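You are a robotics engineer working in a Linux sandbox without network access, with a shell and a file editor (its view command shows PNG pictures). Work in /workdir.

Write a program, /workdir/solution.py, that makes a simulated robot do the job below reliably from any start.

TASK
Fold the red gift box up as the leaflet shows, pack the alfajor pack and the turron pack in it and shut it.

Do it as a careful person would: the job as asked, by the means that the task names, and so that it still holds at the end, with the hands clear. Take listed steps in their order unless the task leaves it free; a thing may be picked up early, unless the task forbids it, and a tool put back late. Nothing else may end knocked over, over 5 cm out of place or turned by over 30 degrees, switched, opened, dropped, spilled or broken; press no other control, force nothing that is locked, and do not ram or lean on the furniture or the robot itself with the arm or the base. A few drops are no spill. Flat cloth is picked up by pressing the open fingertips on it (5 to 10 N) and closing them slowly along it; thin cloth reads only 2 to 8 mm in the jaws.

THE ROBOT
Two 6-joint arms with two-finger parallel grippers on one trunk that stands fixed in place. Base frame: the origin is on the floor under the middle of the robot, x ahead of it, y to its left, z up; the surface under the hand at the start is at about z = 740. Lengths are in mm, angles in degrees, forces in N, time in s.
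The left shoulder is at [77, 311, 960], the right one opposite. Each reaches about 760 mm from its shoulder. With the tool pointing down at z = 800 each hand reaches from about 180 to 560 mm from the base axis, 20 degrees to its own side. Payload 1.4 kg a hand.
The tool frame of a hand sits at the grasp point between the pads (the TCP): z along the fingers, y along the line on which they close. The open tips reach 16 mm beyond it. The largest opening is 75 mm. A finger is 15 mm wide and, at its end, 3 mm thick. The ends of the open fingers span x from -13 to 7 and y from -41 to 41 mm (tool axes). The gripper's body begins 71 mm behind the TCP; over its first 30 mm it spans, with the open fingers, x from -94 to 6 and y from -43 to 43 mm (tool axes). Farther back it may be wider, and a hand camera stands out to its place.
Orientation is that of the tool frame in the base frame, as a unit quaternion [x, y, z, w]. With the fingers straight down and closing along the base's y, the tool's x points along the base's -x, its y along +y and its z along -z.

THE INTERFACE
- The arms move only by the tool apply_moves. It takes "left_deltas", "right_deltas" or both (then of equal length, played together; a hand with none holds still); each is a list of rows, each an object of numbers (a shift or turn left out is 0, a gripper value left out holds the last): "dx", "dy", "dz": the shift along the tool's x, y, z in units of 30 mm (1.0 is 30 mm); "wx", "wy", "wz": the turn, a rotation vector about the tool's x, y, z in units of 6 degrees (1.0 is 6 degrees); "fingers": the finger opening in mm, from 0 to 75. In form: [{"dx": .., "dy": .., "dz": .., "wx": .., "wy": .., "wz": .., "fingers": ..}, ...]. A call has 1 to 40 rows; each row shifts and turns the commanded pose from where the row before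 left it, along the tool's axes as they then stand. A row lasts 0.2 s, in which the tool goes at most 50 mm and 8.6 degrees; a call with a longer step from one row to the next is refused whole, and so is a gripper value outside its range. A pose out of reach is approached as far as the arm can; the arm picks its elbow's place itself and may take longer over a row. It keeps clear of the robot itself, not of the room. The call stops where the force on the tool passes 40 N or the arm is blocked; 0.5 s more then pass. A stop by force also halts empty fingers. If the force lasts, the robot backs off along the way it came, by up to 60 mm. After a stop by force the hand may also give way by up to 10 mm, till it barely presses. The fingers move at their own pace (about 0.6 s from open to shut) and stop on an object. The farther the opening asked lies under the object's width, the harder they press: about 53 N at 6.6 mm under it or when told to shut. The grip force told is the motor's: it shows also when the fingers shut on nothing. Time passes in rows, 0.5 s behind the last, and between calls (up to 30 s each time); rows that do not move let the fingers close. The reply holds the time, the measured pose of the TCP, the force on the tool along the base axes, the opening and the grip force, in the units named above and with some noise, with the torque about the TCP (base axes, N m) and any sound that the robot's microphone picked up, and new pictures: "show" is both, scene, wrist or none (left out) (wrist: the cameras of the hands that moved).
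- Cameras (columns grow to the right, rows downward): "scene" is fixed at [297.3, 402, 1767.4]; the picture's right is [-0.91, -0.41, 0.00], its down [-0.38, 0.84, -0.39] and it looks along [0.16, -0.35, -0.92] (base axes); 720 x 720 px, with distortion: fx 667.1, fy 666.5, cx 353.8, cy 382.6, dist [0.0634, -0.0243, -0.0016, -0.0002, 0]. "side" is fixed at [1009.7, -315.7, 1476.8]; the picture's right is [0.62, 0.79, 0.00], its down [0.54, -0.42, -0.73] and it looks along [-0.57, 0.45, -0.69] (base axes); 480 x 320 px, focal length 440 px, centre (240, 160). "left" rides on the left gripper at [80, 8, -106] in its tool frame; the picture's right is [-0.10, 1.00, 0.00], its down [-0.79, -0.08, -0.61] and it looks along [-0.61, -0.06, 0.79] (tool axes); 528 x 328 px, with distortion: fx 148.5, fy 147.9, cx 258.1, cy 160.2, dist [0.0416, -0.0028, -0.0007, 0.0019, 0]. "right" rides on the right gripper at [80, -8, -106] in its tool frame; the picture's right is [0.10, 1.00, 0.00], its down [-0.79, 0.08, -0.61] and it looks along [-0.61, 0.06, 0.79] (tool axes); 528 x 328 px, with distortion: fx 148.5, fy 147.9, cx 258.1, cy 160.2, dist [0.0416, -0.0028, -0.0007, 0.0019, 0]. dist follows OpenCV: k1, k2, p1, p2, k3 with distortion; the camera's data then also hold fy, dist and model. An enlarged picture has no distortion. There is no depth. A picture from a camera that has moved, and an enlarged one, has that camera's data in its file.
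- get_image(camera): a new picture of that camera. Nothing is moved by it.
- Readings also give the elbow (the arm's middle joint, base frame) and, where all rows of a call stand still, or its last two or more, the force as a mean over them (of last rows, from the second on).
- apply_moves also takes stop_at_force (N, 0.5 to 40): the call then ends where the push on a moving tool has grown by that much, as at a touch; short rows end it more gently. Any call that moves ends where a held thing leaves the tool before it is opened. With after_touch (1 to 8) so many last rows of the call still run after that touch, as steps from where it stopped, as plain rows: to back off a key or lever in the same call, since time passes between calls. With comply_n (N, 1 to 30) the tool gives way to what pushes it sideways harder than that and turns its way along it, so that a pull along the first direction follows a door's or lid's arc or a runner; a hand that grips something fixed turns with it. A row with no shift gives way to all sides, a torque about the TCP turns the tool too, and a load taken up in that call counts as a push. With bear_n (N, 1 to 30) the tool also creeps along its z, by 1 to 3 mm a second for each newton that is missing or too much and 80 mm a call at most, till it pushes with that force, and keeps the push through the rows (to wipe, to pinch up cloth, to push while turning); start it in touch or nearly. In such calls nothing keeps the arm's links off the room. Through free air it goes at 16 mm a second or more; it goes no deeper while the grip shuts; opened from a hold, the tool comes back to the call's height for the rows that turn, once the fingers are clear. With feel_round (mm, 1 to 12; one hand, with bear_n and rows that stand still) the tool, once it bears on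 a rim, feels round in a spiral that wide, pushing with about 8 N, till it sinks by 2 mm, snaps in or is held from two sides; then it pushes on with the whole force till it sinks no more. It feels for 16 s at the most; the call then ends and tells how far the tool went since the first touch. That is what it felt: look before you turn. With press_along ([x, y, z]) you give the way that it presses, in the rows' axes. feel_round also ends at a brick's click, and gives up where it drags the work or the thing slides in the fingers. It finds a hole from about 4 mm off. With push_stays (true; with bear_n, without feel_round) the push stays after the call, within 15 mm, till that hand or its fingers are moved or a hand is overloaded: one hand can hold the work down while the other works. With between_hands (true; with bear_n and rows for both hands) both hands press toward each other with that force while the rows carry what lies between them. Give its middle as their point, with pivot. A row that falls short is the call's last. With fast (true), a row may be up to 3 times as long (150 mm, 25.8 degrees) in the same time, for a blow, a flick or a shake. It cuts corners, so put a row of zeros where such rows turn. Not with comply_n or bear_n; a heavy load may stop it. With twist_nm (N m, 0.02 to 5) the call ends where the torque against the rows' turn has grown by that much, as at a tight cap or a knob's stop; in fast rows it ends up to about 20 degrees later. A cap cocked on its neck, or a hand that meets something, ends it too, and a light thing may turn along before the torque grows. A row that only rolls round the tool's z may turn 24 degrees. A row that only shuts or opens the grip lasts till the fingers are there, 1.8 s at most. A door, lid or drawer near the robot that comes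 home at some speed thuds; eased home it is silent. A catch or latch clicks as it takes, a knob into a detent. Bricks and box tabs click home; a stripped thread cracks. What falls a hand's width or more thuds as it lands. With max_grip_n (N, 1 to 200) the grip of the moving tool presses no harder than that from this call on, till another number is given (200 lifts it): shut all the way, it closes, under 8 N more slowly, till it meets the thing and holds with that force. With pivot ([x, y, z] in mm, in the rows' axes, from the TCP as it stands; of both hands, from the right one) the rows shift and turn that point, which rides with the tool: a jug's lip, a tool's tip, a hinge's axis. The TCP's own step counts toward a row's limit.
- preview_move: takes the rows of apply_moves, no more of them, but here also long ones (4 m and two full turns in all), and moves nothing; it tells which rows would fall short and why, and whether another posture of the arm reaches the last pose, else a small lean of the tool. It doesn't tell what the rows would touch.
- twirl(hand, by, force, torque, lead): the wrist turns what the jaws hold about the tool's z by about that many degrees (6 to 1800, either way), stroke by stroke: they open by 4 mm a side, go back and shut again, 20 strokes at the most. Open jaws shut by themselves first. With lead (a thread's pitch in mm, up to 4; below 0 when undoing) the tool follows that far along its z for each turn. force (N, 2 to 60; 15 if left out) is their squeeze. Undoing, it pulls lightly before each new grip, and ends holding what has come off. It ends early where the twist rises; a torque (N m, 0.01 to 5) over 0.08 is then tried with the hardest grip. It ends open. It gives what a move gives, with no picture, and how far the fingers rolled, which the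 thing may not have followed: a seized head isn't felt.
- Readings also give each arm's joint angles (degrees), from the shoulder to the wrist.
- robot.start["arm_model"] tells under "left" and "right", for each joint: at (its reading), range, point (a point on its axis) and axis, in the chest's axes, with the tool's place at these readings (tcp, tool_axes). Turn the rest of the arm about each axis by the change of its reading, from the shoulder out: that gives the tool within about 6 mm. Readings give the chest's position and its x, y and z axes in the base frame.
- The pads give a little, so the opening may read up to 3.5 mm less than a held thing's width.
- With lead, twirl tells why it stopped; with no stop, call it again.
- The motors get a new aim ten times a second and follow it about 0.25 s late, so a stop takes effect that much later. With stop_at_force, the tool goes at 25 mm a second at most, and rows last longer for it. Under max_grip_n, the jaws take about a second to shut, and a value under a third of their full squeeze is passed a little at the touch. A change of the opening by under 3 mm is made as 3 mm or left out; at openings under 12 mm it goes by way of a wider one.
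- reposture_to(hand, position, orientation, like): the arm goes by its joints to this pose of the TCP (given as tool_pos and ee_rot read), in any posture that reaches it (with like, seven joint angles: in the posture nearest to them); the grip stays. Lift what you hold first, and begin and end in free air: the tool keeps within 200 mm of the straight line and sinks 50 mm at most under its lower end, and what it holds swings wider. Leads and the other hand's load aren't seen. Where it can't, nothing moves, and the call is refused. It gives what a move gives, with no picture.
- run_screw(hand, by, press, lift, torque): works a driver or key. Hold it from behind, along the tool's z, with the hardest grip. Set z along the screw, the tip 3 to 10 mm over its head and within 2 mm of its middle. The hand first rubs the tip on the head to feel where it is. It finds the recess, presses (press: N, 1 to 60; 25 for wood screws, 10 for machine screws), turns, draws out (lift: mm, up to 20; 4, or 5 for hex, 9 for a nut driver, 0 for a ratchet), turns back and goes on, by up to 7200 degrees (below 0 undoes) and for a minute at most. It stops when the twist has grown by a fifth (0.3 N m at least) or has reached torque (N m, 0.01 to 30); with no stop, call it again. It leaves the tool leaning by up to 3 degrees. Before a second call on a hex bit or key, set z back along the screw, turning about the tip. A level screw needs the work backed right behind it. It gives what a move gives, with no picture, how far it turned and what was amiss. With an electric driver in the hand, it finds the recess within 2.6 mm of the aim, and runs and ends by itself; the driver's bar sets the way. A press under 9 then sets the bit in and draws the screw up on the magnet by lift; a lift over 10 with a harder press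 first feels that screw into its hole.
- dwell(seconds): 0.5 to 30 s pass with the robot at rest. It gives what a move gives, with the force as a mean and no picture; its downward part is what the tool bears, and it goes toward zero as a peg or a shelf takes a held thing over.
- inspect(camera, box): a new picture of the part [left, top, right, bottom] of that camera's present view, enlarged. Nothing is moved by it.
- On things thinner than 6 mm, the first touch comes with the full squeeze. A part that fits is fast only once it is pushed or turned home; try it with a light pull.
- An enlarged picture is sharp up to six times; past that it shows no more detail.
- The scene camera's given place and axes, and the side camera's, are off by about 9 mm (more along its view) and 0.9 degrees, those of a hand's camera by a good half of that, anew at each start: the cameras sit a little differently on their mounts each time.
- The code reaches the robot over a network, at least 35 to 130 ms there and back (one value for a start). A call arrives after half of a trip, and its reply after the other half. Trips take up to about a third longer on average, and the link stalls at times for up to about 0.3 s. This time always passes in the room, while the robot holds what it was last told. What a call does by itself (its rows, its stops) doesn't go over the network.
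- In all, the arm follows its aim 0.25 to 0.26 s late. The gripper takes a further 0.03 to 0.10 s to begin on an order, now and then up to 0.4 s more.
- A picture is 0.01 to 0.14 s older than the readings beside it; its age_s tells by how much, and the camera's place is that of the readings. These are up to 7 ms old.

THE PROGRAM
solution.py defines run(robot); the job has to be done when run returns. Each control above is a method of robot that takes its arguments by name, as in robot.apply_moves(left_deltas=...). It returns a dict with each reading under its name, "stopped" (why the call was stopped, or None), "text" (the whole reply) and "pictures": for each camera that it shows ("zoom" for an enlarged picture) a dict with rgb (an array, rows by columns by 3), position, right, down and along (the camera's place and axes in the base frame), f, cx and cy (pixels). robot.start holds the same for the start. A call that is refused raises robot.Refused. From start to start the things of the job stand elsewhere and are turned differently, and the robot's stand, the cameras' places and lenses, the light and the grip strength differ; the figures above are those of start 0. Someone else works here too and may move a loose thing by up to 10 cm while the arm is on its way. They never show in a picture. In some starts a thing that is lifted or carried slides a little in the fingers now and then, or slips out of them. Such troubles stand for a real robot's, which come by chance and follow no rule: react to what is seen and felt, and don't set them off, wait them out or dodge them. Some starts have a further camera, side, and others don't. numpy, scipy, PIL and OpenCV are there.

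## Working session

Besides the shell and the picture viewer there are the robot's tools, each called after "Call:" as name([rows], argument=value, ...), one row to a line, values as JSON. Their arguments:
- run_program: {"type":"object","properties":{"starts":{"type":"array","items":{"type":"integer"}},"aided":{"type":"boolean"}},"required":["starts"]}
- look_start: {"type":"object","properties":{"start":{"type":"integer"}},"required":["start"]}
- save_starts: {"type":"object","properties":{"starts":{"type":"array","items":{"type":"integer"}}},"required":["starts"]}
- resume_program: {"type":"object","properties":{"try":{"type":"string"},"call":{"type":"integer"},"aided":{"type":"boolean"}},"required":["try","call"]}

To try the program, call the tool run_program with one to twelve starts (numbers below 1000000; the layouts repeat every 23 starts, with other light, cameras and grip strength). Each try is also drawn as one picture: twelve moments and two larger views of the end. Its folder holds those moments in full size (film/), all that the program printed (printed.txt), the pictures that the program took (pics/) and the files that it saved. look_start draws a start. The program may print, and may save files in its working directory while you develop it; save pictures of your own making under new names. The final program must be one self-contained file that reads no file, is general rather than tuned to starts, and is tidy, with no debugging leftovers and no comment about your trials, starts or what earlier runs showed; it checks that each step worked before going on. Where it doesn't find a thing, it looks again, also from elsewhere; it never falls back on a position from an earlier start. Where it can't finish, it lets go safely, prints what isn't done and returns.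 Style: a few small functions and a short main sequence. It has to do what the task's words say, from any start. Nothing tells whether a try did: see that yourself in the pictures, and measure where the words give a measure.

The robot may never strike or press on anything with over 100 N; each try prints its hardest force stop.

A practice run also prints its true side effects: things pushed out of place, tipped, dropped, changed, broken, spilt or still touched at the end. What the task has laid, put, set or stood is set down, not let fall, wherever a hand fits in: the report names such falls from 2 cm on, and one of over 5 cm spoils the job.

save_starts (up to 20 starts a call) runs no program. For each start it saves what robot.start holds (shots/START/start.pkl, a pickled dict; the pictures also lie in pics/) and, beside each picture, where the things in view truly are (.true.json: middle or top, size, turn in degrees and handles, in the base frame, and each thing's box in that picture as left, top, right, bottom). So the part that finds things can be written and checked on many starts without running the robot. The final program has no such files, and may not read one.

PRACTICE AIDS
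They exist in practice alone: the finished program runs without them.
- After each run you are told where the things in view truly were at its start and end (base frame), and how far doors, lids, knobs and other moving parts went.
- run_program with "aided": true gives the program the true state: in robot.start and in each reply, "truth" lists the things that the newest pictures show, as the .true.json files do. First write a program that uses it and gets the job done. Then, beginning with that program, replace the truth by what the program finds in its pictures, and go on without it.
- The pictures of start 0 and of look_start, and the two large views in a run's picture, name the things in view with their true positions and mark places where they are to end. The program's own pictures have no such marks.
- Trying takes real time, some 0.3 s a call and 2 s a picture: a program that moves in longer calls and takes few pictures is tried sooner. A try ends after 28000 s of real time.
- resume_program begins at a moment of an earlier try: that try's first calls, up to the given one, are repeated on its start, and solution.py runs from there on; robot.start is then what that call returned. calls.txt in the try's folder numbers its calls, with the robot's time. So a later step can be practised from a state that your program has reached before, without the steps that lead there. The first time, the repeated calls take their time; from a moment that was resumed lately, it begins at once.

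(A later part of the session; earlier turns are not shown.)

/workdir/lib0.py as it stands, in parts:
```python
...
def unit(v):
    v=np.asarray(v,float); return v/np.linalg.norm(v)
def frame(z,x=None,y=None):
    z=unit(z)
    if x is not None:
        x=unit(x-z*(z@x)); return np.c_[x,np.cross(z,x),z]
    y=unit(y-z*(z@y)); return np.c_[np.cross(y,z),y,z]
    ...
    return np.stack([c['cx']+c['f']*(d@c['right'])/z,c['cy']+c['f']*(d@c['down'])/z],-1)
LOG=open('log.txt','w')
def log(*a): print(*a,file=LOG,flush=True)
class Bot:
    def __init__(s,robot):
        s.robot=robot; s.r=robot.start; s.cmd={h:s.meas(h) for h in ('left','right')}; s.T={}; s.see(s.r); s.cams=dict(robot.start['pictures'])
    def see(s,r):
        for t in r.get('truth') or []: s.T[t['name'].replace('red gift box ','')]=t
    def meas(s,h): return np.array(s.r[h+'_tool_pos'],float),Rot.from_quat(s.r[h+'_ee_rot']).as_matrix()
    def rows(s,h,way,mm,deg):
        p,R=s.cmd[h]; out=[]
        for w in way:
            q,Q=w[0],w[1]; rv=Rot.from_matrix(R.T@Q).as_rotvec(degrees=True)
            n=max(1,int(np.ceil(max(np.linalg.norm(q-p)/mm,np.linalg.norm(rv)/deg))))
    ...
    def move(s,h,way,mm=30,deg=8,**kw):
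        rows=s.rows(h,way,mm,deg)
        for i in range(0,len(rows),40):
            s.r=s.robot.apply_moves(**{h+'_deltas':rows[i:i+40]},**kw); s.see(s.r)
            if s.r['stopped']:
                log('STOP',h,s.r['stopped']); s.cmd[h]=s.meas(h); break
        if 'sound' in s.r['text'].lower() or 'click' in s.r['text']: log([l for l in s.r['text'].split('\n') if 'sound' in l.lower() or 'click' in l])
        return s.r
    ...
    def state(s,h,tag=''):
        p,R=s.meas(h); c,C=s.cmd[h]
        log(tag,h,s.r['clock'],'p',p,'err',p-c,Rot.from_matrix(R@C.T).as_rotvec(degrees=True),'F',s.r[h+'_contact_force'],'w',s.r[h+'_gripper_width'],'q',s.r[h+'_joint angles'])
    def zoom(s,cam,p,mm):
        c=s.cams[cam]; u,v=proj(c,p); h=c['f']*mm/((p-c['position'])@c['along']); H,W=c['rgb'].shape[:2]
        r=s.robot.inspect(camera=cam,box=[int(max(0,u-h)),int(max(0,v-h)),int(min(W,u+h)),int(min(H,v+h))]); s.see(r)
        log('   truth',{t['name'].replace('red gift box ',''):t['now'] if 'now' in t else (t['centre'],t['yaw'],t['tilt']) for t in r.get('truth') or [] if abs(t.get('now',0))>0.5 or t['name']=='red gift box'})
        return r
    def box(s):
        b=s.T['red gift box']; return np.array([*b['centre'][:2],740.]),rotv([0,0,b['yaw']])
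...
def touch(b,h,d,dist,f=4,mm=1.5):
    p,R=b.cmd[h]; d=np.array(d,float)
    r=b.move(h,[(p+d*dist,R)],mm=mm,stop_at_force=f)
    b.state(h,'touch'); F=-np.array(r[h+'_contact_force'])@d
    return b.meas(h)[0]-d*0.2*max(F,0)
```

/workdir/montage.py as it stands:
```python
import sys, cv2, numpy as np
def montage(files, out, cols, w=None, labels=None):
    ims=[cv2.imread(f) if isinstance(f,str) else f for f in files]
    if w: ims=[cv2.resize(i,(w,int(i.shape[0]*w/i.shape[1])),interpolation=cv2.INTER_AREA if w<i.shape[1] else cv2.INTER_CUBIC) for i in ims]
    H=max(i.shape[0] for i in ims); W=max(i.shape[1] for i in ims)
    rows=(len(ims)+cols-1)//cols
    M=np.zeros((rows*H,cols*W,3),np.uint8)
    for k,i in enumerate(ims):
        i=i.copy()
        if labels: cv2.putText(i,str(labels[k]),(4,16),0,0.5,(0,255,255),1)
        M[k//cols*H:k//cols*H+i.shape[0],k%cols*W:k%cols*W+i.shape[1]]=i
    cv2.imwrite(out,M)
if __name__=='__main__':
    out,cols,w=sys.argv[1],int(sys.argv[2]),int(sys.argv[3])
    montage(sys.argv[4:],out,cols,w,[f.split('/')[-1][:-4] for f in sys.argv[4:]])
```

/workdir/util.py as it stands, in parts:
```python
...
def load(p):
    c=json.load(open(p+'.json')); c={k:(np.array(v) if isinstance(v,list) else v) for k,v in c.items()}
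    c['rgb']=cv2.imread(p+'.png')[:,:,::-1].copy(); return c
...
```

View /workdir/v/b.png

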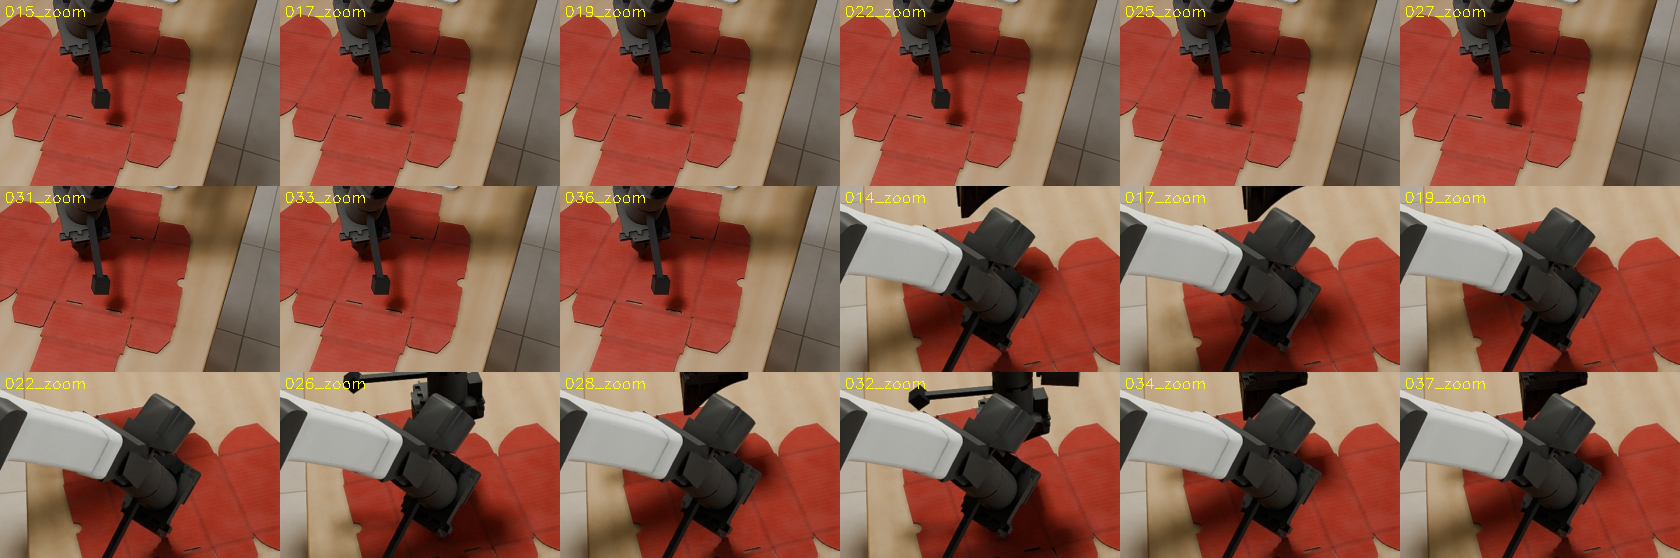

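```bash
cd /workdir; cat > kin.py <<'E'
import numpy as np
from scipy.spatial.transform import Rotation as Rot
def rotv(v): return Rot.from_rotvec(v,degrees=True).as_matrix()
def poe(m,q):
    R=np.eye(3); t=np.zeros(3); pts=[]; axs=[]
    for a,p,q0,qi in zip(m['axis'],m['point'],m['at'],q):
        a=np.array(a); p=np.array(p); pts.append(R@p+t+[0,0,960]); axs.append(R@a)
        Q=rotv(a*(qi-q0)); t=t+R@(p-Q@p); R=R@Q
    return R@m['tcp']+t+[0,0,960],R@np.array(m['tool_axes']).T,np.array(pts),np.array(axs)
E
python3 - <<'E'
from kin import *
import pickle
np.set_printoptions(precision=2,suppress=True,linewidth=200)
for i in (0,5,18):
  s=pickle.load(open(f'shots/{i}/start.pkl','rb'))
  for h in ('left','right'):
    p,R,P,A=poe(s['arm_model'][h],[0,0,0,90,90,90,0]); print(h,p,R.round(3).tolist()); 
    if i==0: print(np.c_[P,A])
E
python3 - <<'E'
import re
s=open('/workdir/lib0.py').read()
s=s.replace("class Bot:\n    def __init__(s,robot):\n        s.robot=robot;","""REC=open('rec.jsonl','w')
class Rec:
    def __init__(s,robot): s._r=robot; s.start=robot.start; s.Refused=robot.Refused
    def __getattr__(s,n):
        def f(**kw):
            r=getattr(s._r,n)(**kw)
            REC.write(json.dumps([n,kw,{k:v for k,v in r.items() if k!='pictures'}],default=lambda o:np.asarray(o).tolist())+'\\n'); REC.flush()
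            return r
        return f
class Bot:
    def __init__(s,robot):
        s.robot=Rec(robot);""")
open('/workdir/lib0.py','w').write(s)
E
cat > exp.py <<'E'
def run(robot):
    V={802:0,758:1,756:2}[int(robot.start['pictures']['scene']['f'])]
    b=Bot(robot); o,B=b.box(); X,Y,Z=B.T
    def tcp(tip,R,pt=(1,0,16)): return o+B@np.array(tip,float)-R@np.array(pt,float)
    n,h,L,side=(-X,93,137,0*X)
    t=np.radians(8)
    Rl=frame(-Z*np.cos(t)-n*np.sin(t),y=n); w=30; pt=np.array((1,w/2,16))
    H,A=('right','left')
    def at(r,z): return o+n*r+side+Z*z-Rl@pt
    def st(tag=''): b.state(A,tag); b.state(H,'      ')
    b.move(A,[(at(h+L+18,120),Rl,w),(at(h+L+18,25),Rl)],mm=45)
    d=unit([1,1,0])
    Rh=frame(-Z*np.cos(.6)+d*np.sin(.6),x=-d)
    b.move(H,[(tcp([60,0,120],Rh),Rh,0),(tcp([60,0,30],Rh),Rh)],mm=45)
    p=touch(b,A,-Z,50,mm=2); dz=p[2]-at(0,0)[2]
    ph=touch(b,H,-Z,40,mm=2.5)
    if V==0:
        b.r=b.robot.apply_moves(right_deltas=[{}]*5,bear_n=15,push_stays=True,press_along=list(Rh.T@-Z)); log(b.r['text'][-300:])
    else: b.move(H,[(ph-Z*12-d*4,Rh)])
    st('hold')
    b.move(A,[(p-Z*1,Rl)])
    if V==0: b.move(A,[(p-Z*1-n*45,Rl)],mm=2,stop_at_force=5); st('edge')
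    else:
        b.move(A,[(p-Z*1-n*20,Rl)],mm=4); st()
        b.move(A,[(p-Z*1-n*28,Rl)],mm=4); st()
    p=b.meas(A)[0]; dr=(p-at(h+L,0))@n; log('dz',dz,'dr',dr)
    def look(): b.zoom('scene',o+n*h,150)
    way=[(at(h+dr+Lc*np.cos(a),dz-1+Lc*np.sin(a)),Rl) for a in np.radians(np.arange(0,61,5)) for Lc in [L*np.cos(a*.5)-9]]
    b.move(A,way[:1],mm=3); st()
    b.move(A,way[1:7],mm=10); st(); look()
    b.move(A,way[7:],mm=10); st(); look()
    b.move(A,[(way[-1][0]+Z*30,Rl),(at(h+L+30,L+30),Rl,0)]); look()
    robot.dwell(seconds=3); look()
    for a in (90,125):
        hh=45 if a<100 else 35
        b.move(A,[(at(h+L+30,dz+12),Rl),(at(h+40,dz+12),Rl),(at(h+20,dz+hh),Rl)] if a==90 else [(at(h+40,dz+hh),Rl)],mm=20)
        b.move(A,[(at(h+dr-8+hh/np.tan(np.radians(a)),dz+hh),Rl)],mm=10); st(a); look()
        b.move(A,[(at(h+80,dz+hh),Rl)],mm=20); look()
    robot.dwell(seconds=5); look()
    for dd in ([0,-400,0],[0,-300,-100],[-300,0,0],[0,0,-400]):
        p,R=b.cmd[A]; v=R.T@dd/30
        log(b.robot.preview_move(left_deltas=[dict(dx=v[0]/10,dy=v[1]/10,dz=v[2]/10)]*10)['text'])
E
cat lib0.py exp.py > solution.py
```

```text
left [ 281.05  300.05 1043.73] [[-1.0, -0.0, 0.0], [-0.0, 1.0, -0.0], [-0.0, -0.0, -1.0]]
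[[  60.    300.    919.1     0.      0.     -1.  ]
 [  79.97  299.99  960.     -0.      1.      0.  ]
 [  79.97  299.99  960.      0.      0.      0.  ]
 [  79.94  299.94 1224.04   -0.      1.      0.  ]
 [ 325.02  299.96 1284.02   -0.      1.     -0.  ]
 [ 364.48  300.   1210.      1.      0.      0.  ]
 [ 325.    300.03 1174.71   -0.      0.      1.  ]]
right [ 280.96 -300.01 1043.68] [[-1.0, -0.0, -0.0], [-0.0, 1.0, -0.0], [0.0, -0.0, -1.0]]
[[  60.   -300.    919.1     0.      0.      1.  ]
 [  80.   -299.94  960.     -0.      1.      0.  ]
 [  80.   -299.94  960.      0.      0.      0.  ]
 [  80.01 -299.97 1223.96   -0.      1.     -0.  ]
 [ 324.99 -299.96 1284.01   -0.      1.      0.  ]
 [ 364.46 -299.94 1210.01   -1.     -0.      0.  ]
 [ 324.96 -299.95 1174.71   -0.     -0.     -1.  ]]
left [ 281.    300.03 1043.75] [[-1.0, -0.0, 0.0], [-0.0, 1.0, 0.0], [-0.0, 0.0, -1.0]]
right [ 281.   -299.93 1043.64] [[-1.0, -0.0, -0.0], [-0.0, 1.0, 0.0], [0.0, 0.0, -1.0]]
left [ 280.97  300.08 1043.7 ] [[-1.0, 0.0, 0.0], [0.0, 1.0, 0.0], [-0.0, 0.0, -1.0]]
right [ 281.01 -300.05 1043.64] [[-1.0, 0.0, 0.0], [0.0, 1.0, -0.0], [-0.0, -0.0, -1.0]]
```

Call:
run_program(starts=[18,41], aided=true)

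```text
start 18: the program ran to its end; ended at 46 s after 32 calls; force stops 0; side effects: sweet box is still touched; picture: runs/012_start18/film.png
truly, at the start (base frame, mm): red gift box middle [455.0, 107.0, 741.0], turned -83.0 degrees; alfajor pack middle [542.0, -236.0, 758.0], turned 83.0 degrees; red gift box inside top [459.0, 107.0, 743.0], turned -83.0 degrees; turron pack middle [453.0, -224.0, 758.0], turned 83.0 degrees; red gift box front wall middle [364.0, 95.0, 741.0], turned to 0.0 degrees (shut 90.0, open 0.0); red gift box left front ear middle [351.0, 211.0, 741.0], turned to -0.0 degrees (shut 90.0, open 0.0); red gift box right front ear middle [380.0, -20.0, 741.0], turned to -0.0 degrees (shut 90.0, open 0.0); red gift box left outer wall middle [439.0, 232.0, 741.0], turned to -0.0 degrees (shut 90.0, open 0.0); red gift box left wall top middle [434.0, 267.0, 741.0], turned to 0.0 degrees (shut 90.0, open 0.0); red gift box right outer wall middle [470.0, -18.0, 741.0], turned to -0.0 degrees (shut 90.0, open 0.0); red gift box left inner wall middle [430.0, 302.0, 741.0], turned to 0.0 degrees (shut 90.0, open 0.0); red gift box right wall top middle [475.0, -54.0, 741.0], turned to 0.0 degrees (shut 90.0, open 0.0); red gift box back wall middle [546.0, 118.0, 741.0], turned to -0.0 degrees (shut 90.0, open 0.0); red gift box right inner wall middle [479.0, -89.0, 741.0], turned to 0.0 degrees (shut 90.0, open 0.0); red gift box left back ear middle [530.0, 233.0, 741.0], turned to 0.0 degrees (shut 90.0, open 0.0); red gift box right back ear middle [559.0, 3.0, 741.0], turned to 0.0 degrees (shut 90.0, open 0.0)
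truly, at the end (base frame, mm): red gift box middle [456.0, 108.0, 741.0], turned -83.0 degrees; alfajor pack middle [542.0, -236.0, 758.0], turned 83.0 degrees; red gift box inside top [460.0, 109.0, 743.0], turned -83.0 degrees; turron pack middle [453.0, -224.0, 758.0], turned 83.0 degrees; red gift box right outer wall middle [472.0, -17.0, 741.0], turned to 0.0 degrees (shut 90.0, open 0.0); red gift box left wall top middle [436.0, 269.0, 742.0], turned to -0.0 degrees (shut 90.0, open 0.0); red gift box left outer wall middle [440.0, 233.0, 742.0], turned to -0.0 degrees (shut 90.0, open 0.0); red gift box left inner wall middle [431.0, 304.0, 742.0], turned to -0.0 degrees (shut 90.0, open 0.0); red gift box right wall top middle [476.0, -52.0, 742.0], turned to -0.0 degrees (shut 90.0, open 0.0); red gift box right front ear middle [381.0, -18.0, 742.0], turned to 0.0 degrees (shut 90.0, open 0.0); red gift box right back ear middle [560.0, 4.0, 742.0], turned to 0.0 degrees (shut 90.0, open 0.0); red gift box left back ear middle [531.0, 235.0, 742.0], turned to 0.0 degrees (shut 90.0, open 0.0); red gift box left front ear middle [352.0, 212.0, 742.0], turned to -0.0 degrees (shut 90.0, open 0.0); red gift box front wall middle [366.0, 97.0, 742.0], turned to 0.0 degrees (shut 90.0, open 0.0); red gift box right inner wall middle [481.0, -87.0, 742.0], turned to -0.0 degrees (shut 90.0, open 0.0); red gift box back wall middle [547.0, 120.0, 741.0], turned to 0.0 degrees (shut 90.0, open 0.0)
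truly, parts that move: red gift box front wall turns from 90 (shut) to 0 (open) degrees: 0 at the start, 0 to 0 on the way, 0 at the end; red gift box left front ear turns from 90 (shut) to 0 (open) degrees: -0 at the start, -0 to -0 on the way, -0 at the end; red gift box right front ear turns from 90 (shut) to 0 (open) degrees: -0 at the start, -0 to -0 on the way, 0 at the end; red gift box left outer wall turns from 90 (shut) to 0 (open) degrees: -0 at the start, -0 to -0 on the way, -0 at the end; red gift box left wall top turns from 90 (shut) to 0 (open) degrees: 0 at the start, 0 to 0 on the way, -0 at the end; red gift box right outer wall turns from 90 (shut) to 0 (open) degrees: -0 at the start, -0 to -0 on the way, 0 at the end; red gift box left inner wall turns from 90 (shut) to 0 (open) degrees: 0 at the start, 0 to 0 on the way, -0 at the end; red gift box right wall top turns from 90 (shut) to 0 (open) degrees: 0 at the start, 0 to 0 on the way, -0 at the end

start 41: the program ran to its end; ended at 47 s after 33 calls; force stops 0; side effects: sweet box is still touched; picture: runs/012_start41/film.png
truly, at the start (base frame, mm): red gift box middle [455.0, 107.0, 741.0], turned -83.0 degrees; alfajor pack middle [542.0, -236.0, 758.0], turned 83.0 degrees; red gift box inside top [459.0, 107.0, 743.0], turned -83.0 degrees; turron pack middle [453.0, -224.0, 758.0], turned 83.0 degrees; red gift box front wall middle [364.0, 95.0, 741.0], turned to 0.0 degrees (shut 90.0, open 0.0); red gift box left front ear middle [351.0, 211.0, 741.0], turned to -0.0 degrees (shut 90.0, open 0.0); red gift box left outer wall middle [439.0, 232.0, 741.0], turned to -0.0 degrees (shut 90.0, open 0.0); red gift box right front ear middle [380.0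, -20.0, 741.0], turned to -0.0 degrees (shut 90.0, open 0.0); red gift box left wall top middle [434.0, 267.0, 741.0], turned to 0.0 degrees (shut 90.0, open 0.0); red gift box left inner wall middle [430.0, 302.0, 741.0], turned to 0.0 degrees (shut 90.0, open 0.0); red gift box right outer wall middle [470.0, -18.0, 741.0], turned to -0.0 degrees (shut 90.0, open 0.0); red gift box back wall middle [546.0, 118.0, 741.0], turned to -0.0 degrees (shut 90.0, open 0.0); red gift box left back ear middle [530.0, 233.0, 741.0], turned to 0.0 degrees (shut 90.0, open 0.0); red gift box right wall top middle [475.0, -54.0, 741.0], turned to 0.0 degrees (shut 90.0, open 0.0); red gift box right inner wall middle [479.0, -89.0, 741.0], turned to 0.0 degrees (shut 90.0, open 0.0); red gift box right back ear middle [559.0, 3.0, 741.0], turned to 0.0 degrees (shut 90.0, open 0.0)
truly, at the end (base frame, mm): red gift box middle [456.0, 108.0, 741.0], turned -83.0 degrees; alfajor pack middle [542.0, -236.0, 758.0], turned 83.0 degrees; red gift box inside top [460.0, 108.0, 743.0], turned -83.0 degrees; turron pack middle [453.0, -224.0, 758.0], turned 83.0 degrees; red gift box left wall top middle [435.0, 268.0, 742.0], turned to 4.6 degrees (shut 90.0, open 0.0); red gift box right outer wall middle [471.0, -17.0, 742.0], turned to 0.1 degrees (shut 90.0, open 0.0); red gift box left inner wall middle [431.0, 303.0, 744.0], turned to -1.6 degrees (shut 90.0, open 0.0); red gift box left outer wall middle [440.0, 233.0, 742.0], turned to 0.1 degrees (shut 90.0, open 0.0); red gift box right wall top middle [476.0, -53.0, 742.0], turned to -0.0 degrees (shut 90.0, open 0.0); red gift box right front ear middle [381.0, -19.0, 742.0], turned to 0.1 degrees (shut 90.0, open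 0.0); red gift box right back ear middle [560.0, 4.0, 742.0], turned to 0.1 degrees (shut 90.0, open 0.0); red gift box left back ear middle [530.0, 234.0, 742.0], turned to -0.0 degrees (shut 90.0, open 0.0); red gift box left front ear middle [352.0, 212.0, 742.0], turned to -0.0 degrees (shut 90.0, open 0.0); red gift box front wall middle [365.0, 96.0, 742.0], turned to 0.0 degrees (shut 90.0, open 0.0); red gift box right inner wall middle [480.0, -88.0, 742.0], turned to -0.0 degrees (shut 90.0, open 0.0); red gift box back wall middle [547.0, 119.0, 741.0], turned to 0.0 degrees (shut 90.0, open 0.0)
truly, parts that move: red gift box front wall turns from 90 (shut) to 0 (open) degrees: 0 at the start, 0 to 0 on the way, 0 at the end; red gift box left front ear turns from 90 (shut) to 0 (open) degrees: -0 at the start, -0 to -0 on the way, -0 at the end; red gift box left outer wall turns from 90 (shut) to 0 (open) degrees: -0 at the start, -0 to 13.2 on the way, 0.1 at the end; red gift box right front ear turns from 90 (shut) to 0 (open) degrees: -0 at the start, -0 to 0.1 on the way, 0.1 at the end; red gift box left wall top turns from 90 (shut) to 0 (open) degrees: 0 at the start, 0 to 15 on the way, 4.6 at the end; red gift box left inner wall turns from 90 (shut) to 0 (open) degrees: 0 at the start, -1.6 to 14.1 on the way, -1.6 at the end; red gift box right outer wall turns from 90 (shut) to 0 (open) degrees: -0 at the start, -0 to 0.1 on the way, 0.1 at the end; red gift box back wall turns from 90 (shut) to 0 (open) degrees: -0 at the start, -0 to -0 on the way, 0 at the end
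```

```bash
cd /workdir; ds=$(ls -d runs/* | tail -2); for d in $ds; do echo $d; cat $d/log.txt | grep -v 'as was asked' | sed 's/ q \[.*//' | cut -c1-300; done; python3 montage.py v/b.png 9 200 $(for d in $ds; do ls $d/pics/*zoom.png; done)
```

```text
runs/012_start18
touch left 10.2 p [426.9 342.3 758.2] err [0. 0. 0.] [0. 0. 0.] F [1.7, -0.4, 2.1] w 30.3
touch right 12.2 p [454.6  42.3 770.8] err [0. 0. 0.] [0. 0. 0.] F [0.1, 0.8, 1.8] w 0.0
right_grasp_force: 41.1
right_joint angles: [40.4, 48.3, 0.0, 90.3, 7.2, 87.4, -3.8]
right_elbow: [224.9, -158.8, 1135.9]
right joints allow a turn about the tool's z of: [120.0, -110.0]
chest position: [-0.3, -0.2, 959.9]
chest axes: [[1.0, 0.0, 0.0004], [0.0, 1.0, 0.0001], [-0.0004, -0.0001, 1.0]]
hold left 13.8 p [426.9 342.4 758.3] err [0.  0.1 0.1] [0. 0. 0.] F [-0.4, 0.0, -0.9] w 30.3
       right 13.8 p [454.6  42.6 767.8] err [ 0.   0.3 -3. ] [-0.  0. -0.] F [-5.0, -3.6, 17.9] w 0.0
edge left 16.5 p [427.2 338.  757.8] err [0. 0. 0.] [0. 0. 0.] F [0.9, 0.7, 1.3] w 30.3
       right 16.5 p [454.7  42.7 768. ] err [ 0.1  0.4 -2.8] [-0.  0. -0.] F [-4.3, -3.4, 15.4] w 0.0
dz 0.6881143857339111 dr 15.293380191570986
 left 17.8 p [428.2 332.1 757.9] err [-0.5  3.   0.3] [-0.4  0.3  0.2] F [0.2, 0.6, 2.6] w 30.3
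       right 17.8 p [454.8  42.7 768. ] err [ 0.2  0.4 -2.8] [0. 0. 0.] F [-3.9, -3.8, 15.8] w 0.0
 left 20.8 p [431.7 309.9 818.6] err [ 0.4  1.8 -0.7] [-1.1  0.1  0.3] F [0.4, 0.6, 0.3] w 30.3
       right 20.8 p [454.8  42.8 768. ] err [ 0.2  0.5 -2.8] [0. 0. 0.] F [-4.3, -3.3, 16.1] w 0.0
   truth {'red gift box': ([455.0, 108.0, 741.0], -83.0, 0)}
 left 23.8 p [438.  257.6 853. ] err [0.3 1.1 0.4] [-1.4  0.1  0.3] F [0.9, -0.1, -0.3] w 30.3
       right 23.8 p [454.9  42.8 768. ] err [ 0.3  0.5 -2.8] [0. 0. 0.] F [-5.2, -3.6, 15.8] w 0.0
   truth {'red gift box': ([456.0, 108.0, 741.0], -83.0, 0)}
   truth {'red gift box': ([456.0, 108.0, 741.0], -83.0, 0)}
   truth {'red gift box': ([456.0, 108.0, 741.0], -83.0, 0)}
90 left 34.1 p [447.6 193.4 808.2] err [ 2.3 -0.7  4.6] [-1.7 -0.   0.4] F [1.3, 0.0, -0.1] w 0.0
       right 34.1 p [455.3  42.6 768. ] err [ 0.7  0.3 -2.8] [ 0.1 -0.  -0.3] F [-4.8, -3.1, 16.3] w 0.0
   truth {'red gift box': ([456.0, 108.0, 741.0], -83.0, 0)}
   truth {'red gift box': ([456.0, 108.0, 741.0], -83.0, 0)}
125 left 38.5 p [450.7 167.9 797.3] err [ 2.4 -1.9  3.7] [-1.7 -0.2  0.3] F [-0.5, 0.6, 0.2] w 0.0
       right 38.5 p [455.4  42.7 768. ] err [ 0.8  0.4 -2.8] [ 0.1 -0.  -0.3] F [-5.1, -3.5, 14.2] w 0.0
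   truth {'red gift box': ([456.0, 108.0, 741.0], -83.0, 0)}
   truth {'red gift box': ([456.0, 108.0, 741.0], -83.0, 0)}
   truth {'red gift box': ([456.0, 108.0, 741.0], -83.0, 0)}
left hand would fall short: row 5, 6, 7, 8, 9, 10 (row 5: the arm would meet the other arm; short by 7.0 mm and 0.0 degrees; no clear posture reaches the last pose from here)
left hand would fall short: row 6, 7, 8, 9, 10 (row 6: the arm would meet the other arm; short by 5.0 mm and 0.0 degrees; no clear posture reaches the last pose from here)
left hand would fall short: row 8, 9, 10 (row 8: the arm would meet the robot's body; short by 9.0 mm and 0.0 degrees; no clear posture reaches the last pose from here)
left hand would fall short: row 10 (row 10: joint 2 at its end (1 is at the shoulder); short by 11.0 mm and 0.0 degrees; no clear posture reaches the last pose from here; it does with the tool turned by [2.0, -15.0, 2.0] degrees about the base axes)
runs/012_start41
touch left 9.6 p [425.6 342.1 758.2] err [0. 0. 0.] [0. 0. 0.] F [1.6, 1.4, 2.3] w 29.5
touch right 12.0 p [456.2  43.5 771. ] err [0. 0. 0.] [0. 0. 0.] F [-0.9, -1.2, 1.1] w 0.0
hold left 12.7 p [425.6 342.2 758.3] err [0.  0.1 0.1] [ 0.  -0.1  0.1] F [0.8, -0.3, -0.2] w 29.5
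       right 12.7 p [455.5  42.4 768.3] err [2.1 1.7 9.1] [ 0.6 -0.5  0. ] F [-4.1, -3.6, 17.6] w 0.0
 left 15.2 p [427.5 324.5 758. ] err [-0.5  2.3  0.3] [ 0.6  0.2 -0.1] F [-1.3, -0.1, -0.4] w 29.5
       right 15.2 p [455.4  42.4 768.2] err [2.  1.7 9. ] [ 0.6 -0.5  0. ] F [-4.0, -3.2, 16.4] w 0.0
 left 16.2 p [428.2 319.2 757.9] err [-0.8  4.9  0.2] [ 1.3  0.2 -0.3] F [-0.1, 1.5, 0.3] w 29.6
       right 16.2 p [455.4  42.4 768.2] err [2.  1.7 9. ] [ 0.6 -0.5  0. ] F [-4.1, -2.6, 15.9] w 0.0
dz 0.7281143857339885 dr -3.4883568026910283
 left 17.1 p [428.4 318.5 757.8] err [-2.6  8.   0.1] [ 2.1  0.5 -0.2] F [-1.6, 4.1, -0.1] w 29.8
       right 17.1 p [455.5  42.4 768.2] err [2.1 1.7 9. ] [ 0.6 -0.5  0. ] F [-3.8, -2.6, 15.2] w 0.0
 left 20.1 p [431.5 299.4 818.3] err [-2.1 10.  -1. ] [ 2.8  0.5 -0.5] F [1.6, 3.2, 0.6] w 29.9
       right 20.1 p [455.5  42.4 768.2] err [2.1 1.7 9. ] [ 0.6 -0.7  0.1] F [-4.2, -3.2, 15.6] w 0.0
   truth {'red gift box': ([455.0, 107.0, 741.0], -83.0, 0), 'left inner wall': 14.1, 'left wall top': 15.0, 'left outer wall': 13.2}
 left 23.1 p [440.7 239.4 853.1] err [0.8 1.6 0.5] [ 0.3 -0.3  0. ] F [1.9, 0.4, -0.3] w 29.5
       right 23.1 p [455.6  42.5 768.2] err [2.2 1.8 9. ] [ 0.6 -0.7  0.1] F [-3.8, -2.7, 15.2] w 0.0
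   truth {'red gift box': ([455.0, 107.0, 741.0], -83.0, 0), 'left wall top': 4.5, 'left inner wall': -1.6}
   truth {'red gift box': ([455.0, 107.0, 741.0], -83.0, 0), 'left inner wall': -1.6, 'left wall top': 4.5}
   truth {'red gift box': ([455.0, 107.0, 741.0], -83.0, 0), 'left inner wall': -1.6, 'left wall top': 4.6}
90 left 34.0 p [446.8 173.5 803.5] err [-0.8 -2.  -0.2] [-0.1 -0.3  0. ] F [-0.1, 1.2, -0.2] w 0.0
       right 34.0 p [455.8  42.6 768.3] err [2.4 1.9 9.1] [ 0.7 -0.8  0. ] F [-4.2, -2.8, 13.6] w 0.0
   truth {'red gift box': ([455.0, 107.0, 741.0], -83.0, 0), 'left wall top': 4.6, 'left inner wall': -1.6}
   truth {'red gift box': ([455.0, 107.0, 741.0], -83.0, 0), 'left wall top': 4.6, 'left inner wall': -1.6}
125 left 39.0 p [452.3 151.  793.3] err [ 1.7 -0.2 -0.4] [-0.2 -0.4  0. ] F [0.5, 0.5, -0.7] w 0.0
       right 39.0 p [456.   42.7 768.3] err [2.6 2.  9.1] [ 0.7 -0.8  0. ] F [-3.4, -2.5, 14.7] w 0.0
   truth {'red gift box': ([455.0, 107.0, 741.0], -83.0, 0), 'left wall top': 4.6, 'left inner wall': -1.6}
   truth {'red gift box': ([455.0, 107.0, 741.0], -83.0, 0), 'left wall top': 4.6, 'left inner wall': -1.6}
   truth {'red gift box': ([456.0, 108.0, 741.0], -83.0, 0), 'left wall top': 4.6, 'left inner wall': -1.6}
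left hand would fall short: row 5, 6, 7, 8, 9, 10 (row 5: the arm would meet the other arm; short by 7.0 mm and 0.0 degrees; no clear posture reaches the last pose from here)
left hand would fall short: row 6, 7, 8, 9, 10 (row 6: the arm would meet the other arm; short by 5.0 mm and 0.0 degrees; no clear posture reaches the last pose from here)
left hand would fall short: row 8, 9, 10 (row 8: the arm would meet the robot's body; short by 9.0 mm and 0.0 degrees; no clear posture reaches the last pose from here)
left hand would fall short: row 10 (row 10: joint 2 at its end (1 is at the shoulder); short by 11.0 mm and 0.0 degrees; no clear posture reaches the last pose from here; it does with the tool turned by [2.0, -15.0, 2.0] degrees about the base axes)
```

View /workdir/v/b.png

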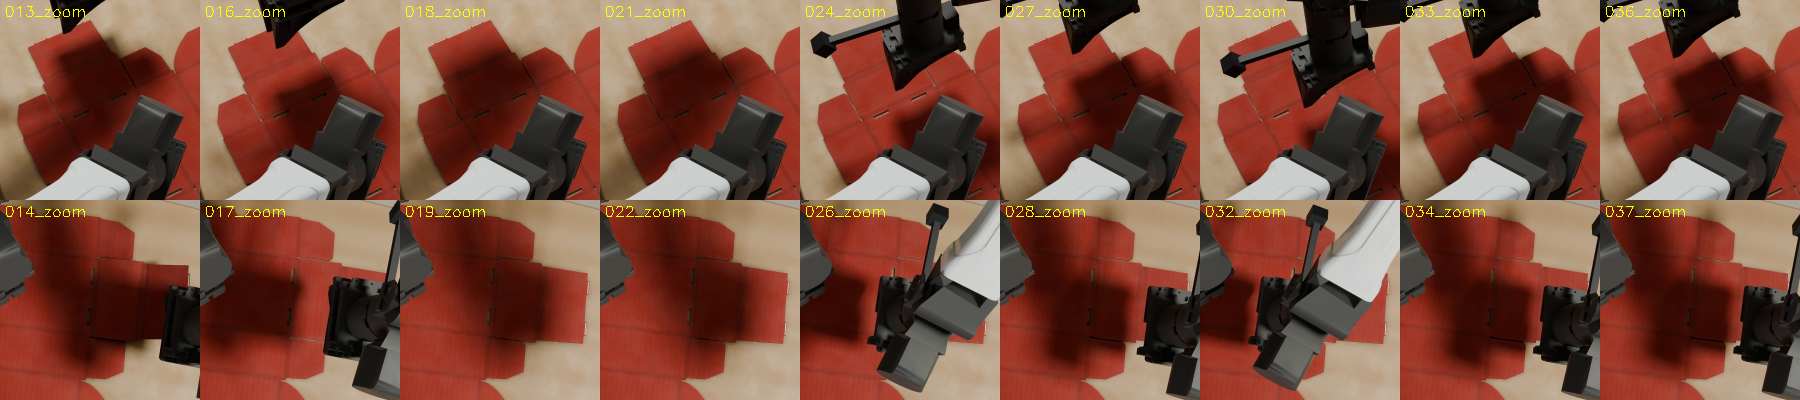

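```bash
cd /workdir
cat >> lib0.py <<'E'
SIDE={'left':-1,'right':1}
QLO=np.array([-148,-88,2,-88,2,-118.]); QHI=np.array([173,118,175,88,178,118.])
def ik(h,p,R):
    s=SIDE[h]; W=p-R@[44,0,166.3]-[60,-300*s,960]; az=np.degrees(np.arctan2(W[1],W[0]))
    pitch,roll,spin=Rot.from_matrix(rotv([0,0,-az])@R).as_euler('YXZ',degrees=True); pitch=(pitch+30)%360-30
    r=np.hypot(W[0],W[1])-20-74*np.sin(np.radians(pitch)); z=W[2]-74*np.cos(np.radians(pitch)); d=np.hypot(r,z)
    c=(d*d-264**2-252.24**2)/(2*264*252.24)
    if abs(c)>1: return None
    e=np.arccos(c); q2=np.degrees(np.arctan2(r,z)-np.arctan2(252.24*np.sin(e),264+252.24*c)); q4=np.degrees(e)+13.76
    return np.array([s*az,q2,q4,pitch-q2-q4,90+s*roll,s*spin])
def links(h,q):
    s=SIDE[h]; R=rotv([0,0,s*q[0]]); P=[np.array([60,-300*s,960.])]; Rs=[R]
    p=P[0]+R@[20,0,0]
    for v,d in (([0,q[1],0],[0,0,264]),([0,q[2],0],[-60,0,245]),([0,q[3],0],[0,0,74]),([s*(q[4]-90),0,0],[0,0,0]),([0,0,s*q[5]],[44,0,166.3])):
        R=R@rotv(v); P.append(p); Rs.append(R); p=p+R@d
    return p,R,np.array(P),Rs
def margin(h,p,R):
    q=ik(h,p,R)
    return -99 if q is None else min((q-QLO).min(),(QHI-q).min(),q[2]-30)
E
cat > t.py <<'E'
import pickle
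exec(open('lib0.py').read().replace("open('log.txt','w')","None").replace("open('rec.jsonl','w')","None"))
s=pickle.load(open('shots/5/start.pkl','rb'))
for h in SIDE:
    p=np.array(s[h+'_tool_pos']); R=Rot.from_quat(s[h+'_ee_rot']).as_matrix(); q=ik(h,p,R); print(q,s[h+'_joint angles'],links(h,q)[0]-p)
o=np.array([480,84,740.]); B=rotv([0,0,8]); X,Y,Z=B.T
for lean in (0,.2,.4):
  Rl=frame(-Z+Y*.14+X*lean,y=-Y)
  for r,z in ((143,0),(60,60),(20,20)): print(lean,ik('right',o-Y*r-X*40+Z*z-Rl@[1,15,16],Rl))
E
python3 t.py
cat > exp.py <<'E'
def run(robot):
    b=Bot(robot); o,B=b.box(); X,Y,Z=B.T
    def tcp(tip,R,pt=(1,0,16)): return o+B@np.array(tip,float)-R@np.array(pt,float)
    n,h,L,side=(-Y,59,66,-40*X)
    Rl=frame(-Z+Y*.14+X*.1,y=-Y); w=30; pt=np.array((1,w/2,16))
    A,H=('right','left')
    def at(r,z): return o+n*r+side+Z*z-Rl@pt
    def st(tag=''): b.state(A,tag)
    b.move(A,[(at(h+L+18,120),Rl,w),(at(h+L+18,25),Rl)],mm=45)
    Rh=frame(-Z-Y*.9+X*.2,x=-X)
    b.move(H,[(tcp([-40,48,120],Rh),Rh,0),(tcp([-40,48,30],Rh),Rh)],mm=45)
    p=touch(b,A,-Z,50,mm=2); dz=p[2]-at(0,0)[2]
    ph=touch(b,H,-Z,40,mm=2.5)
    b.move(H,[(ph-Z*12,Rh)]); b.state(H)
    b.move(A,[(p-Z*1,Rl)])
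    for x in (20,26,32,38,44):
        b.move(A,[(p-Z*1-n*x,Rl)],mm=4); st()
        if np.array(b.r[A+'_contact_force'])@n>4: break
    p=b.meas(A)[0]; dr=(p-at(h+L,0))@n; log('dz',dz,'dr',dr)
    def look(): b.zoom('side',o+n*h,150)
    way=[(at(h+dr+Lc*np.cos(a),dz-1+Lc*np.sin(a)),Rl) for a in np.radians(np.arange(0,61,5)) for Lc in [L-10]]
    b.move(A,way[:7],mm=10); st(); look()
    b.move(A,way[7:],mm=10); st(); look()
    b.move(A,[(way[-1][0]+Z*30,Rl),(at(h+L+30,L+30),Rl,0)]); look()
    robot.dwell(seconds=3); look()
    for a,hh,ex in ((90,45,0),(120,40,0),(150,25,5)):
        b.move(A,[(at(h+L+30,dz+8),Rl),(at(h+40,dz+8),Rl),(at(h+20,dz+hh),Rl)] if a==90 else [(at(h+40,dz+hh),Rl)],mm=20)
        b.move(A,[(at(h+dr-8-ex+hh/np.tan(np.radians(a)),dz+hh),Rl)],mm=10); st(a); look()
        b.move(A,[(at(h+80,dz+hh),Rl)],mm=20); look()
    robot.dwell(seconds=8); look()
    b.move(H,[(ph+Z*100,Rh),(np.array([300,400,950.]),frame(-Z,y=np.array([0,1,0.])))],mm=45)
    b.move(A,[(at(h+80,150),Rl),(np.array([300,-400,950.]),frame(-Z,y=np.array([0,1,0.])))],mm=45)
    rng=np.random.default_rng(1)
    def row(a,c):
        d=a[1].T@(c[0]-a[0])/30; t=Rot.from_matrix(a[1].T@c[1]).as_rotvec(degrees=True)/6
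        return dict(zip(('dx','dy','dz','wx','wy','wz'),map(float,[*d,*t])))
    out=[]
    while len(out)<160:
        W={}
        for hd,s in SIDE.items():
            R=rotv([*(rng.uniform(-45,45,2)+[25*s,-15]),0])@rotv([0,0,rng.uniform(-90,90)+s*35])@np.diag([-1,1,-1.])
            W[hd]=(np.array([rng.uniform(330,520),-s*rng.uniform(0,80),rng.uniform(760,860)]),R)
        mv=('left','right')[len(out)%2]; s=SIDE[mv]; ot=('right','left')[len(out)%2]
        W0=(W[mv][0]+[0,-s*260,0],W[mv][1]); W1=(W[mv][0]+[0,s*90,0],W[mv][1])
        if min(margin(ot,*W[ot]),margin(mv,*W0),margin(mv,*W1),margin(mv,*W[mv]))<3: continue
        r=robot.preview_move(**{mv+'_deltas':[row(b.meas(mv),W0),row(W0,W1)],ot+'_deltas':[row(b.meas(ot),W[ot]),{}]})
        out.append((mv,W0,W1,W[ot],r['text']))
    pickle.dump(out,open('prev.pkl','wb'))
E
cat lib0.py exp.py > solution.py
```

```text
[26.4  8.2 88.9 82.9 89.7 26.3] [26.4, 8.1, 0.0, 89.0, 82.8, 89.7, 26.3] [-0.  0.  0.]
[-30.9   5.1  89.8  84.9  90.3 -30.8] [-30.9, 5.1, 0.0, 89.9, 84.9, 90.3, -30.8] [-0.  0.  0.]
0 [  31.7   46.1   93.2   37.5   82.7 -156.1]
0 [  41.2   47.6   75.    53.    83.3 -146.6]
0 [  45.2   56.5   68.    50.7   83.7 -142.6]
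0.2 [  33.8   40.7  108.    17.8   87.8 -154.7]
0.2 [  43.8   40.3   91.6   34.3   90.2 -145. ]
0.2 [  47.9   49.6   84.9   31.8   91.2 -141. ]
0.4 [  36.    38.9  119.    -0.6   93.4 -154.1]
0.4 [  46.4   36.7  103.6   17.9   97.3 -144.5]
0.4 [  50.5   46.6   96.5   15.7   98.9 -140.6]
```

Call:
run_program(starts=[0], aided=true)

```text
start 0: the program ran to its end; ended at 66 s after 198 calls; force stops 0; side effects: none; picture: runs/013_start0/film.png
truly, at the start (base frame, mm): red gift box middle [480.0, 84.0, 741.0], turned 8.0 degrees; alfajor pack middle [490.0, -194.0, 758.0], turned 90.0 degrees; red gift box inside top [479.0, 88.0, 743.0], turned 8.0 degrees; turron pack middle [400.0, -194.0, 758.0], turned 90.0 degrees; sweets board middle [445.0, -194.0, 744.0], turned 90.0 degrees; red gift box tuck flap middle [443.0, 349.0, 741.0], turned to -0.0 degrees (shut 90.0, open 0.0); red gift box left front ear middle [377.0, -21.0, 741.0], turned to -0.0 degrees (shut 90.0, open 0.0); red gift box front wall middle [493.0, -6.0, 741.0], turned to 0.0 degrees (shut 90.0, open 0.0); red gift box left lid wing middle [350.0, 250.0, 741.0], turned to 0.0 degrees (shut 90.0, open 0.0); red gift box lid middle [455.0, 264.0, 741.0], turned to -0.0 degrees (shut 90.0, open 0.0); red gift box left inner wall middle [285.0, 57.0, 741.0], turned to 0.0 degrees (shut 90.0, open 0.0); red gift box left wall top middle [320.0, 62.0, 741.0], turned to 0.0 degrees (shut 90.0, open 0.0); red gift box left outer wall middle [355.0, 67.0, 741.0], turned to -0.0 degrees (shut 90.0, open 0.0); red gift box right lid wing middle [560.0, 279.0, 741.0], turned to 0.0 degrees (shut 90.0, open 0.0); red gift box right front ear middle [608.0, 11.0, 741.0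], turned to -0.0 degrees (shut 90.0, open 0.0); red gift box left back ear middle [353.0, 158.0, 741.0], turned to 0.0 degrees (shut 90.0, open 0.0)
truly, at the end (base frame, mm): red gift box middle [483.0, 78.0, 741.0], turned 9.0 degrees; alfajor pack middle [490.0, -194.0, 758.0], turned 90.0 degrees; red gift box inside top [482.0, 82.0, 743.0], turned 9.0 degrees; turron pack middle [400.0, -194.0, 758.0], turned 90.0 degrees; red gift box tuck flap middle [443.0, 343.0, 741.0], turned to 0.0 degrees (shut 90.0, open 0.0); red gift box left lid wing middle [351.0, 243.0, 742.0], turned to 0.0 degrees (shut 90.0, open 0.0); sweets board middle [445.0, -194.0, 744.0], turned 90.0 degrees; red gift box lid middle [456.0, 258.0, 742.0], turned to -0.0 degrees (shut 90.0, open 0.0); red gift box left front ear middle [381.0, -28.0, 742.0], turned to 0.0 degrees (shut 90.0, open 0.0); red gift box front wall middle [496.0, -12.0, 742.0], turned to 0.0 degrees (shut 90.0, open 0.0); red gift box left back ear middle [355.0, 150.0, 742.0], turned to 0.0 degrees (shut 90.0, open 0.0); red gift box back wall middle [469.0, 169.0, 742.0], turned to 0.0 degrees (shut 90.0, open 0.0); red gift box left outer wall middle [358.0, 60.0, 742.0], turned to 0.0 degrees (shut 90.0, open 0.0); red gift box right lid wing middle [561.0, 274.0, 742.0], turned to -0.0 degrees (shut 90.0, open 0.0); red gift box right front ear middle [611.0, 6.0, 742.0], turned to -0.0 degrees (shut 90.0, open 0.0); red gift box left wall top middle [323.0, 54.0, 742.0], turned to -0.0 degrees (shut 90.0, open 0.0)
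truly, parts that move: red gift box tuck flap turns from 90 (shut) to 0 (open) degrees: -0 at the start, -0 to -0 on the way, 0 at the end; red gift box left front ear turns from 90 (shut) to 0 (open) degrees: -0 at the start, -0 to -0 on the way, 0 at the end; red gift box front wall turns from 90 (shut) to 0 (open) degrees: 0 at the start, 0 to 0 on the way, 0 at the end; red gift box left lid wing turns from 90 (shut) to 0 (open) degrees: 0 at the start, 0 to 0 on the way, 0 at the end; red gift box lid turns from 90 (shut) to 0 (open) degrees: -0 at the start, -0 to -0 on the way, -0 at the end; red gift box left inner wall turns from 90 (shut) to 0 (open) degrees: 0 at the start, 0 to 0 on the way, -0 at the end; red gift box left wall top turns from 90 (shut) to 0 (open) degrees: 0 at the start, 0 to 0 on the way, -0 at the end; red gift box left outer wall turns from 90 (shut) to 0 (open) degrees: -0 at the start, -0 to -0 on the way, 0 at the end
```

```bash
cd /workdir; ds=$(ls -d runs/* | tail -1); for d in $ds; do echo $d; cat $d/log.txt | grep -v 'as was asked' | sed 's/ q \[.*//' | cut -c1-300; done; python3 montage.py v/b.png 6 260 $(for d in $ds; do ls $d/pics/*zoom.png; done); python3 -c "
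import pickle
for o in pickle.load(open('$ds/prev.pkl','rb'))[:6]: print(o[0],o[-1][:260])"
```

```text
runs/013_start0
touch right 11.5 p [ 410.7 -117.1  860.8] err [-45.1 -66.1 128.1] [-3.4 -5.4 72.5] F [0.4, 0.0, -1.2] w 29.5
touch left 14.3 p [430.2 136.2 759.4] err [0. 0. 0.] [0. 0. 0.] F [0.0, 0.3, 0.2] w 0.0
 left 15.1 p [431.7 132.5 756.6] err [ 1.5 -3.7  9.2] [-2.3 -0.1  0.1] F [-0.9, 4.4, 10.7] w 0.0
 right 18.6 p [ 426.7 -178.3  987.8] err [ 18.8 -81.  128. ] [-3.7 -5.2 72.7] F [1.7, -0.9, 0.9] w 29.5
 right 19.5 p [ 420.2 -177.5  987.7] err [ 13.1 -86.1 127.9] [-3.7 -5.2 72.7] F [1.7, 0.0, 0.0] w 29.5
 right 20.5 p [ 414.7 -176.2  987.3] err [  8.5 -90.8 127.5] [-3.7 -5.2 72.7] F [1.0, 0.0, 0.2] w 29.5
 right 21.5 p [ 409.2 -175.8  986.7] err [  3.8 -96.3 126.9] [-3.7 -5.2 72.7] F [0.4, 0.6, 1.4] w 29.5
 right 22.5 p [ 403.4 -174.5  986.2] err [  -1.2 -101.   126.4] [-3.7 -5.2 72.7] F [0.3, -0.5, 0.6] w 29.5
dz 103.07185077166753 dr 132.97261004008885
 right 25.0 p [ 481.2 -143.   993.9] err [ 11.9   4.6 106.1] [-3.6 -6.  72.5] F [-2.2, -0.9, -0.5] w 29.5
   truth {'red gift box': ([483.0, 79.0, 741.0], 8.0, 0)}
 right 26.9 p [ 459.6 -139.8 1009.9] err [ -6.9 -12.5 101.6] [-3.5 -6.  72.4] F [2.0, 0.7, 1.1] w 29.5
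   truth {'red gift box': ([483.0, 79.0, 741.0], 8.0, 0)}
   truth {'red gift box': ([483.0, 79.0, 741.0], 8.0, 0)}
   truth {'red gift box': ([483.0, 79.0, 741.0], 8.0, 0)}
90 right 33.1 p [ 460.7 -140.7 1012.3] err [ -0.8 -49.1 106.5] [-3.8 -6.8 72.1] F [-0.8, -0.5, -0.9] w 29.5
   truth {'red gift box': ([483.0, 79.0, 741.0], 8.0, 0)}
   truth {'red gift box': ([483.0, 79.0, 741.0], 8.0, 0)}
120 right 37.5 p [ 439.6 -136.2 1004.6] err [-18.7 -67.5 103.8] [-3.9 -6.9 72.1] F [-1.5, 0.6, -1.5] w 29.5
   truth {'red gift box': ([483.0, 78.0, 741.0], 9.0, 0)}
   truth {'red gift box': ([483.0, 78.0, 741.0], 9.0, 0)}
150 right 41.2 p [ 418.5 -131.1  986.8] err [-36.3 -87.3 101. ] [-3.8 -7.  72. ] F [-1.4, 0.1, -0.6] w 29.5
   truth {'red gift box': ([483.0, 78.0, 741.0], 9.0, 0)}
   truth {'red gift box': ([483.0, 78.0, 741.0], 9.0, 0)}
   truth {'red gift box': ([483.0, 78.0, 741.0], 9.0, 0)}
left left hand would fall short: row 2 (row 2: the arm would meet the other arm; short by 14.0 mm and 0.0 degrees; another posture of the arm reaches the last pose)
right right hand would fall short: row 1, 2 (row 1: joint 6 at its end (1 is at the shoulder); short by 185.0 mm and 144.0 degrees; another posture of the arm reaches the last pose)
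left every row is in reach
right right hand would fall short: row 2 (row 2: the arm would meet the other arm; short by 69.0 mm and 0.0 degrees; another posture of the arm reaches the last pose)
left every row is in reach
right right hand would fall short: row 2 (row 2: the arm would meet the other arm; short by 130.0 mm and 0.0 degrees; another posture of the arm reaches the last pose)
```

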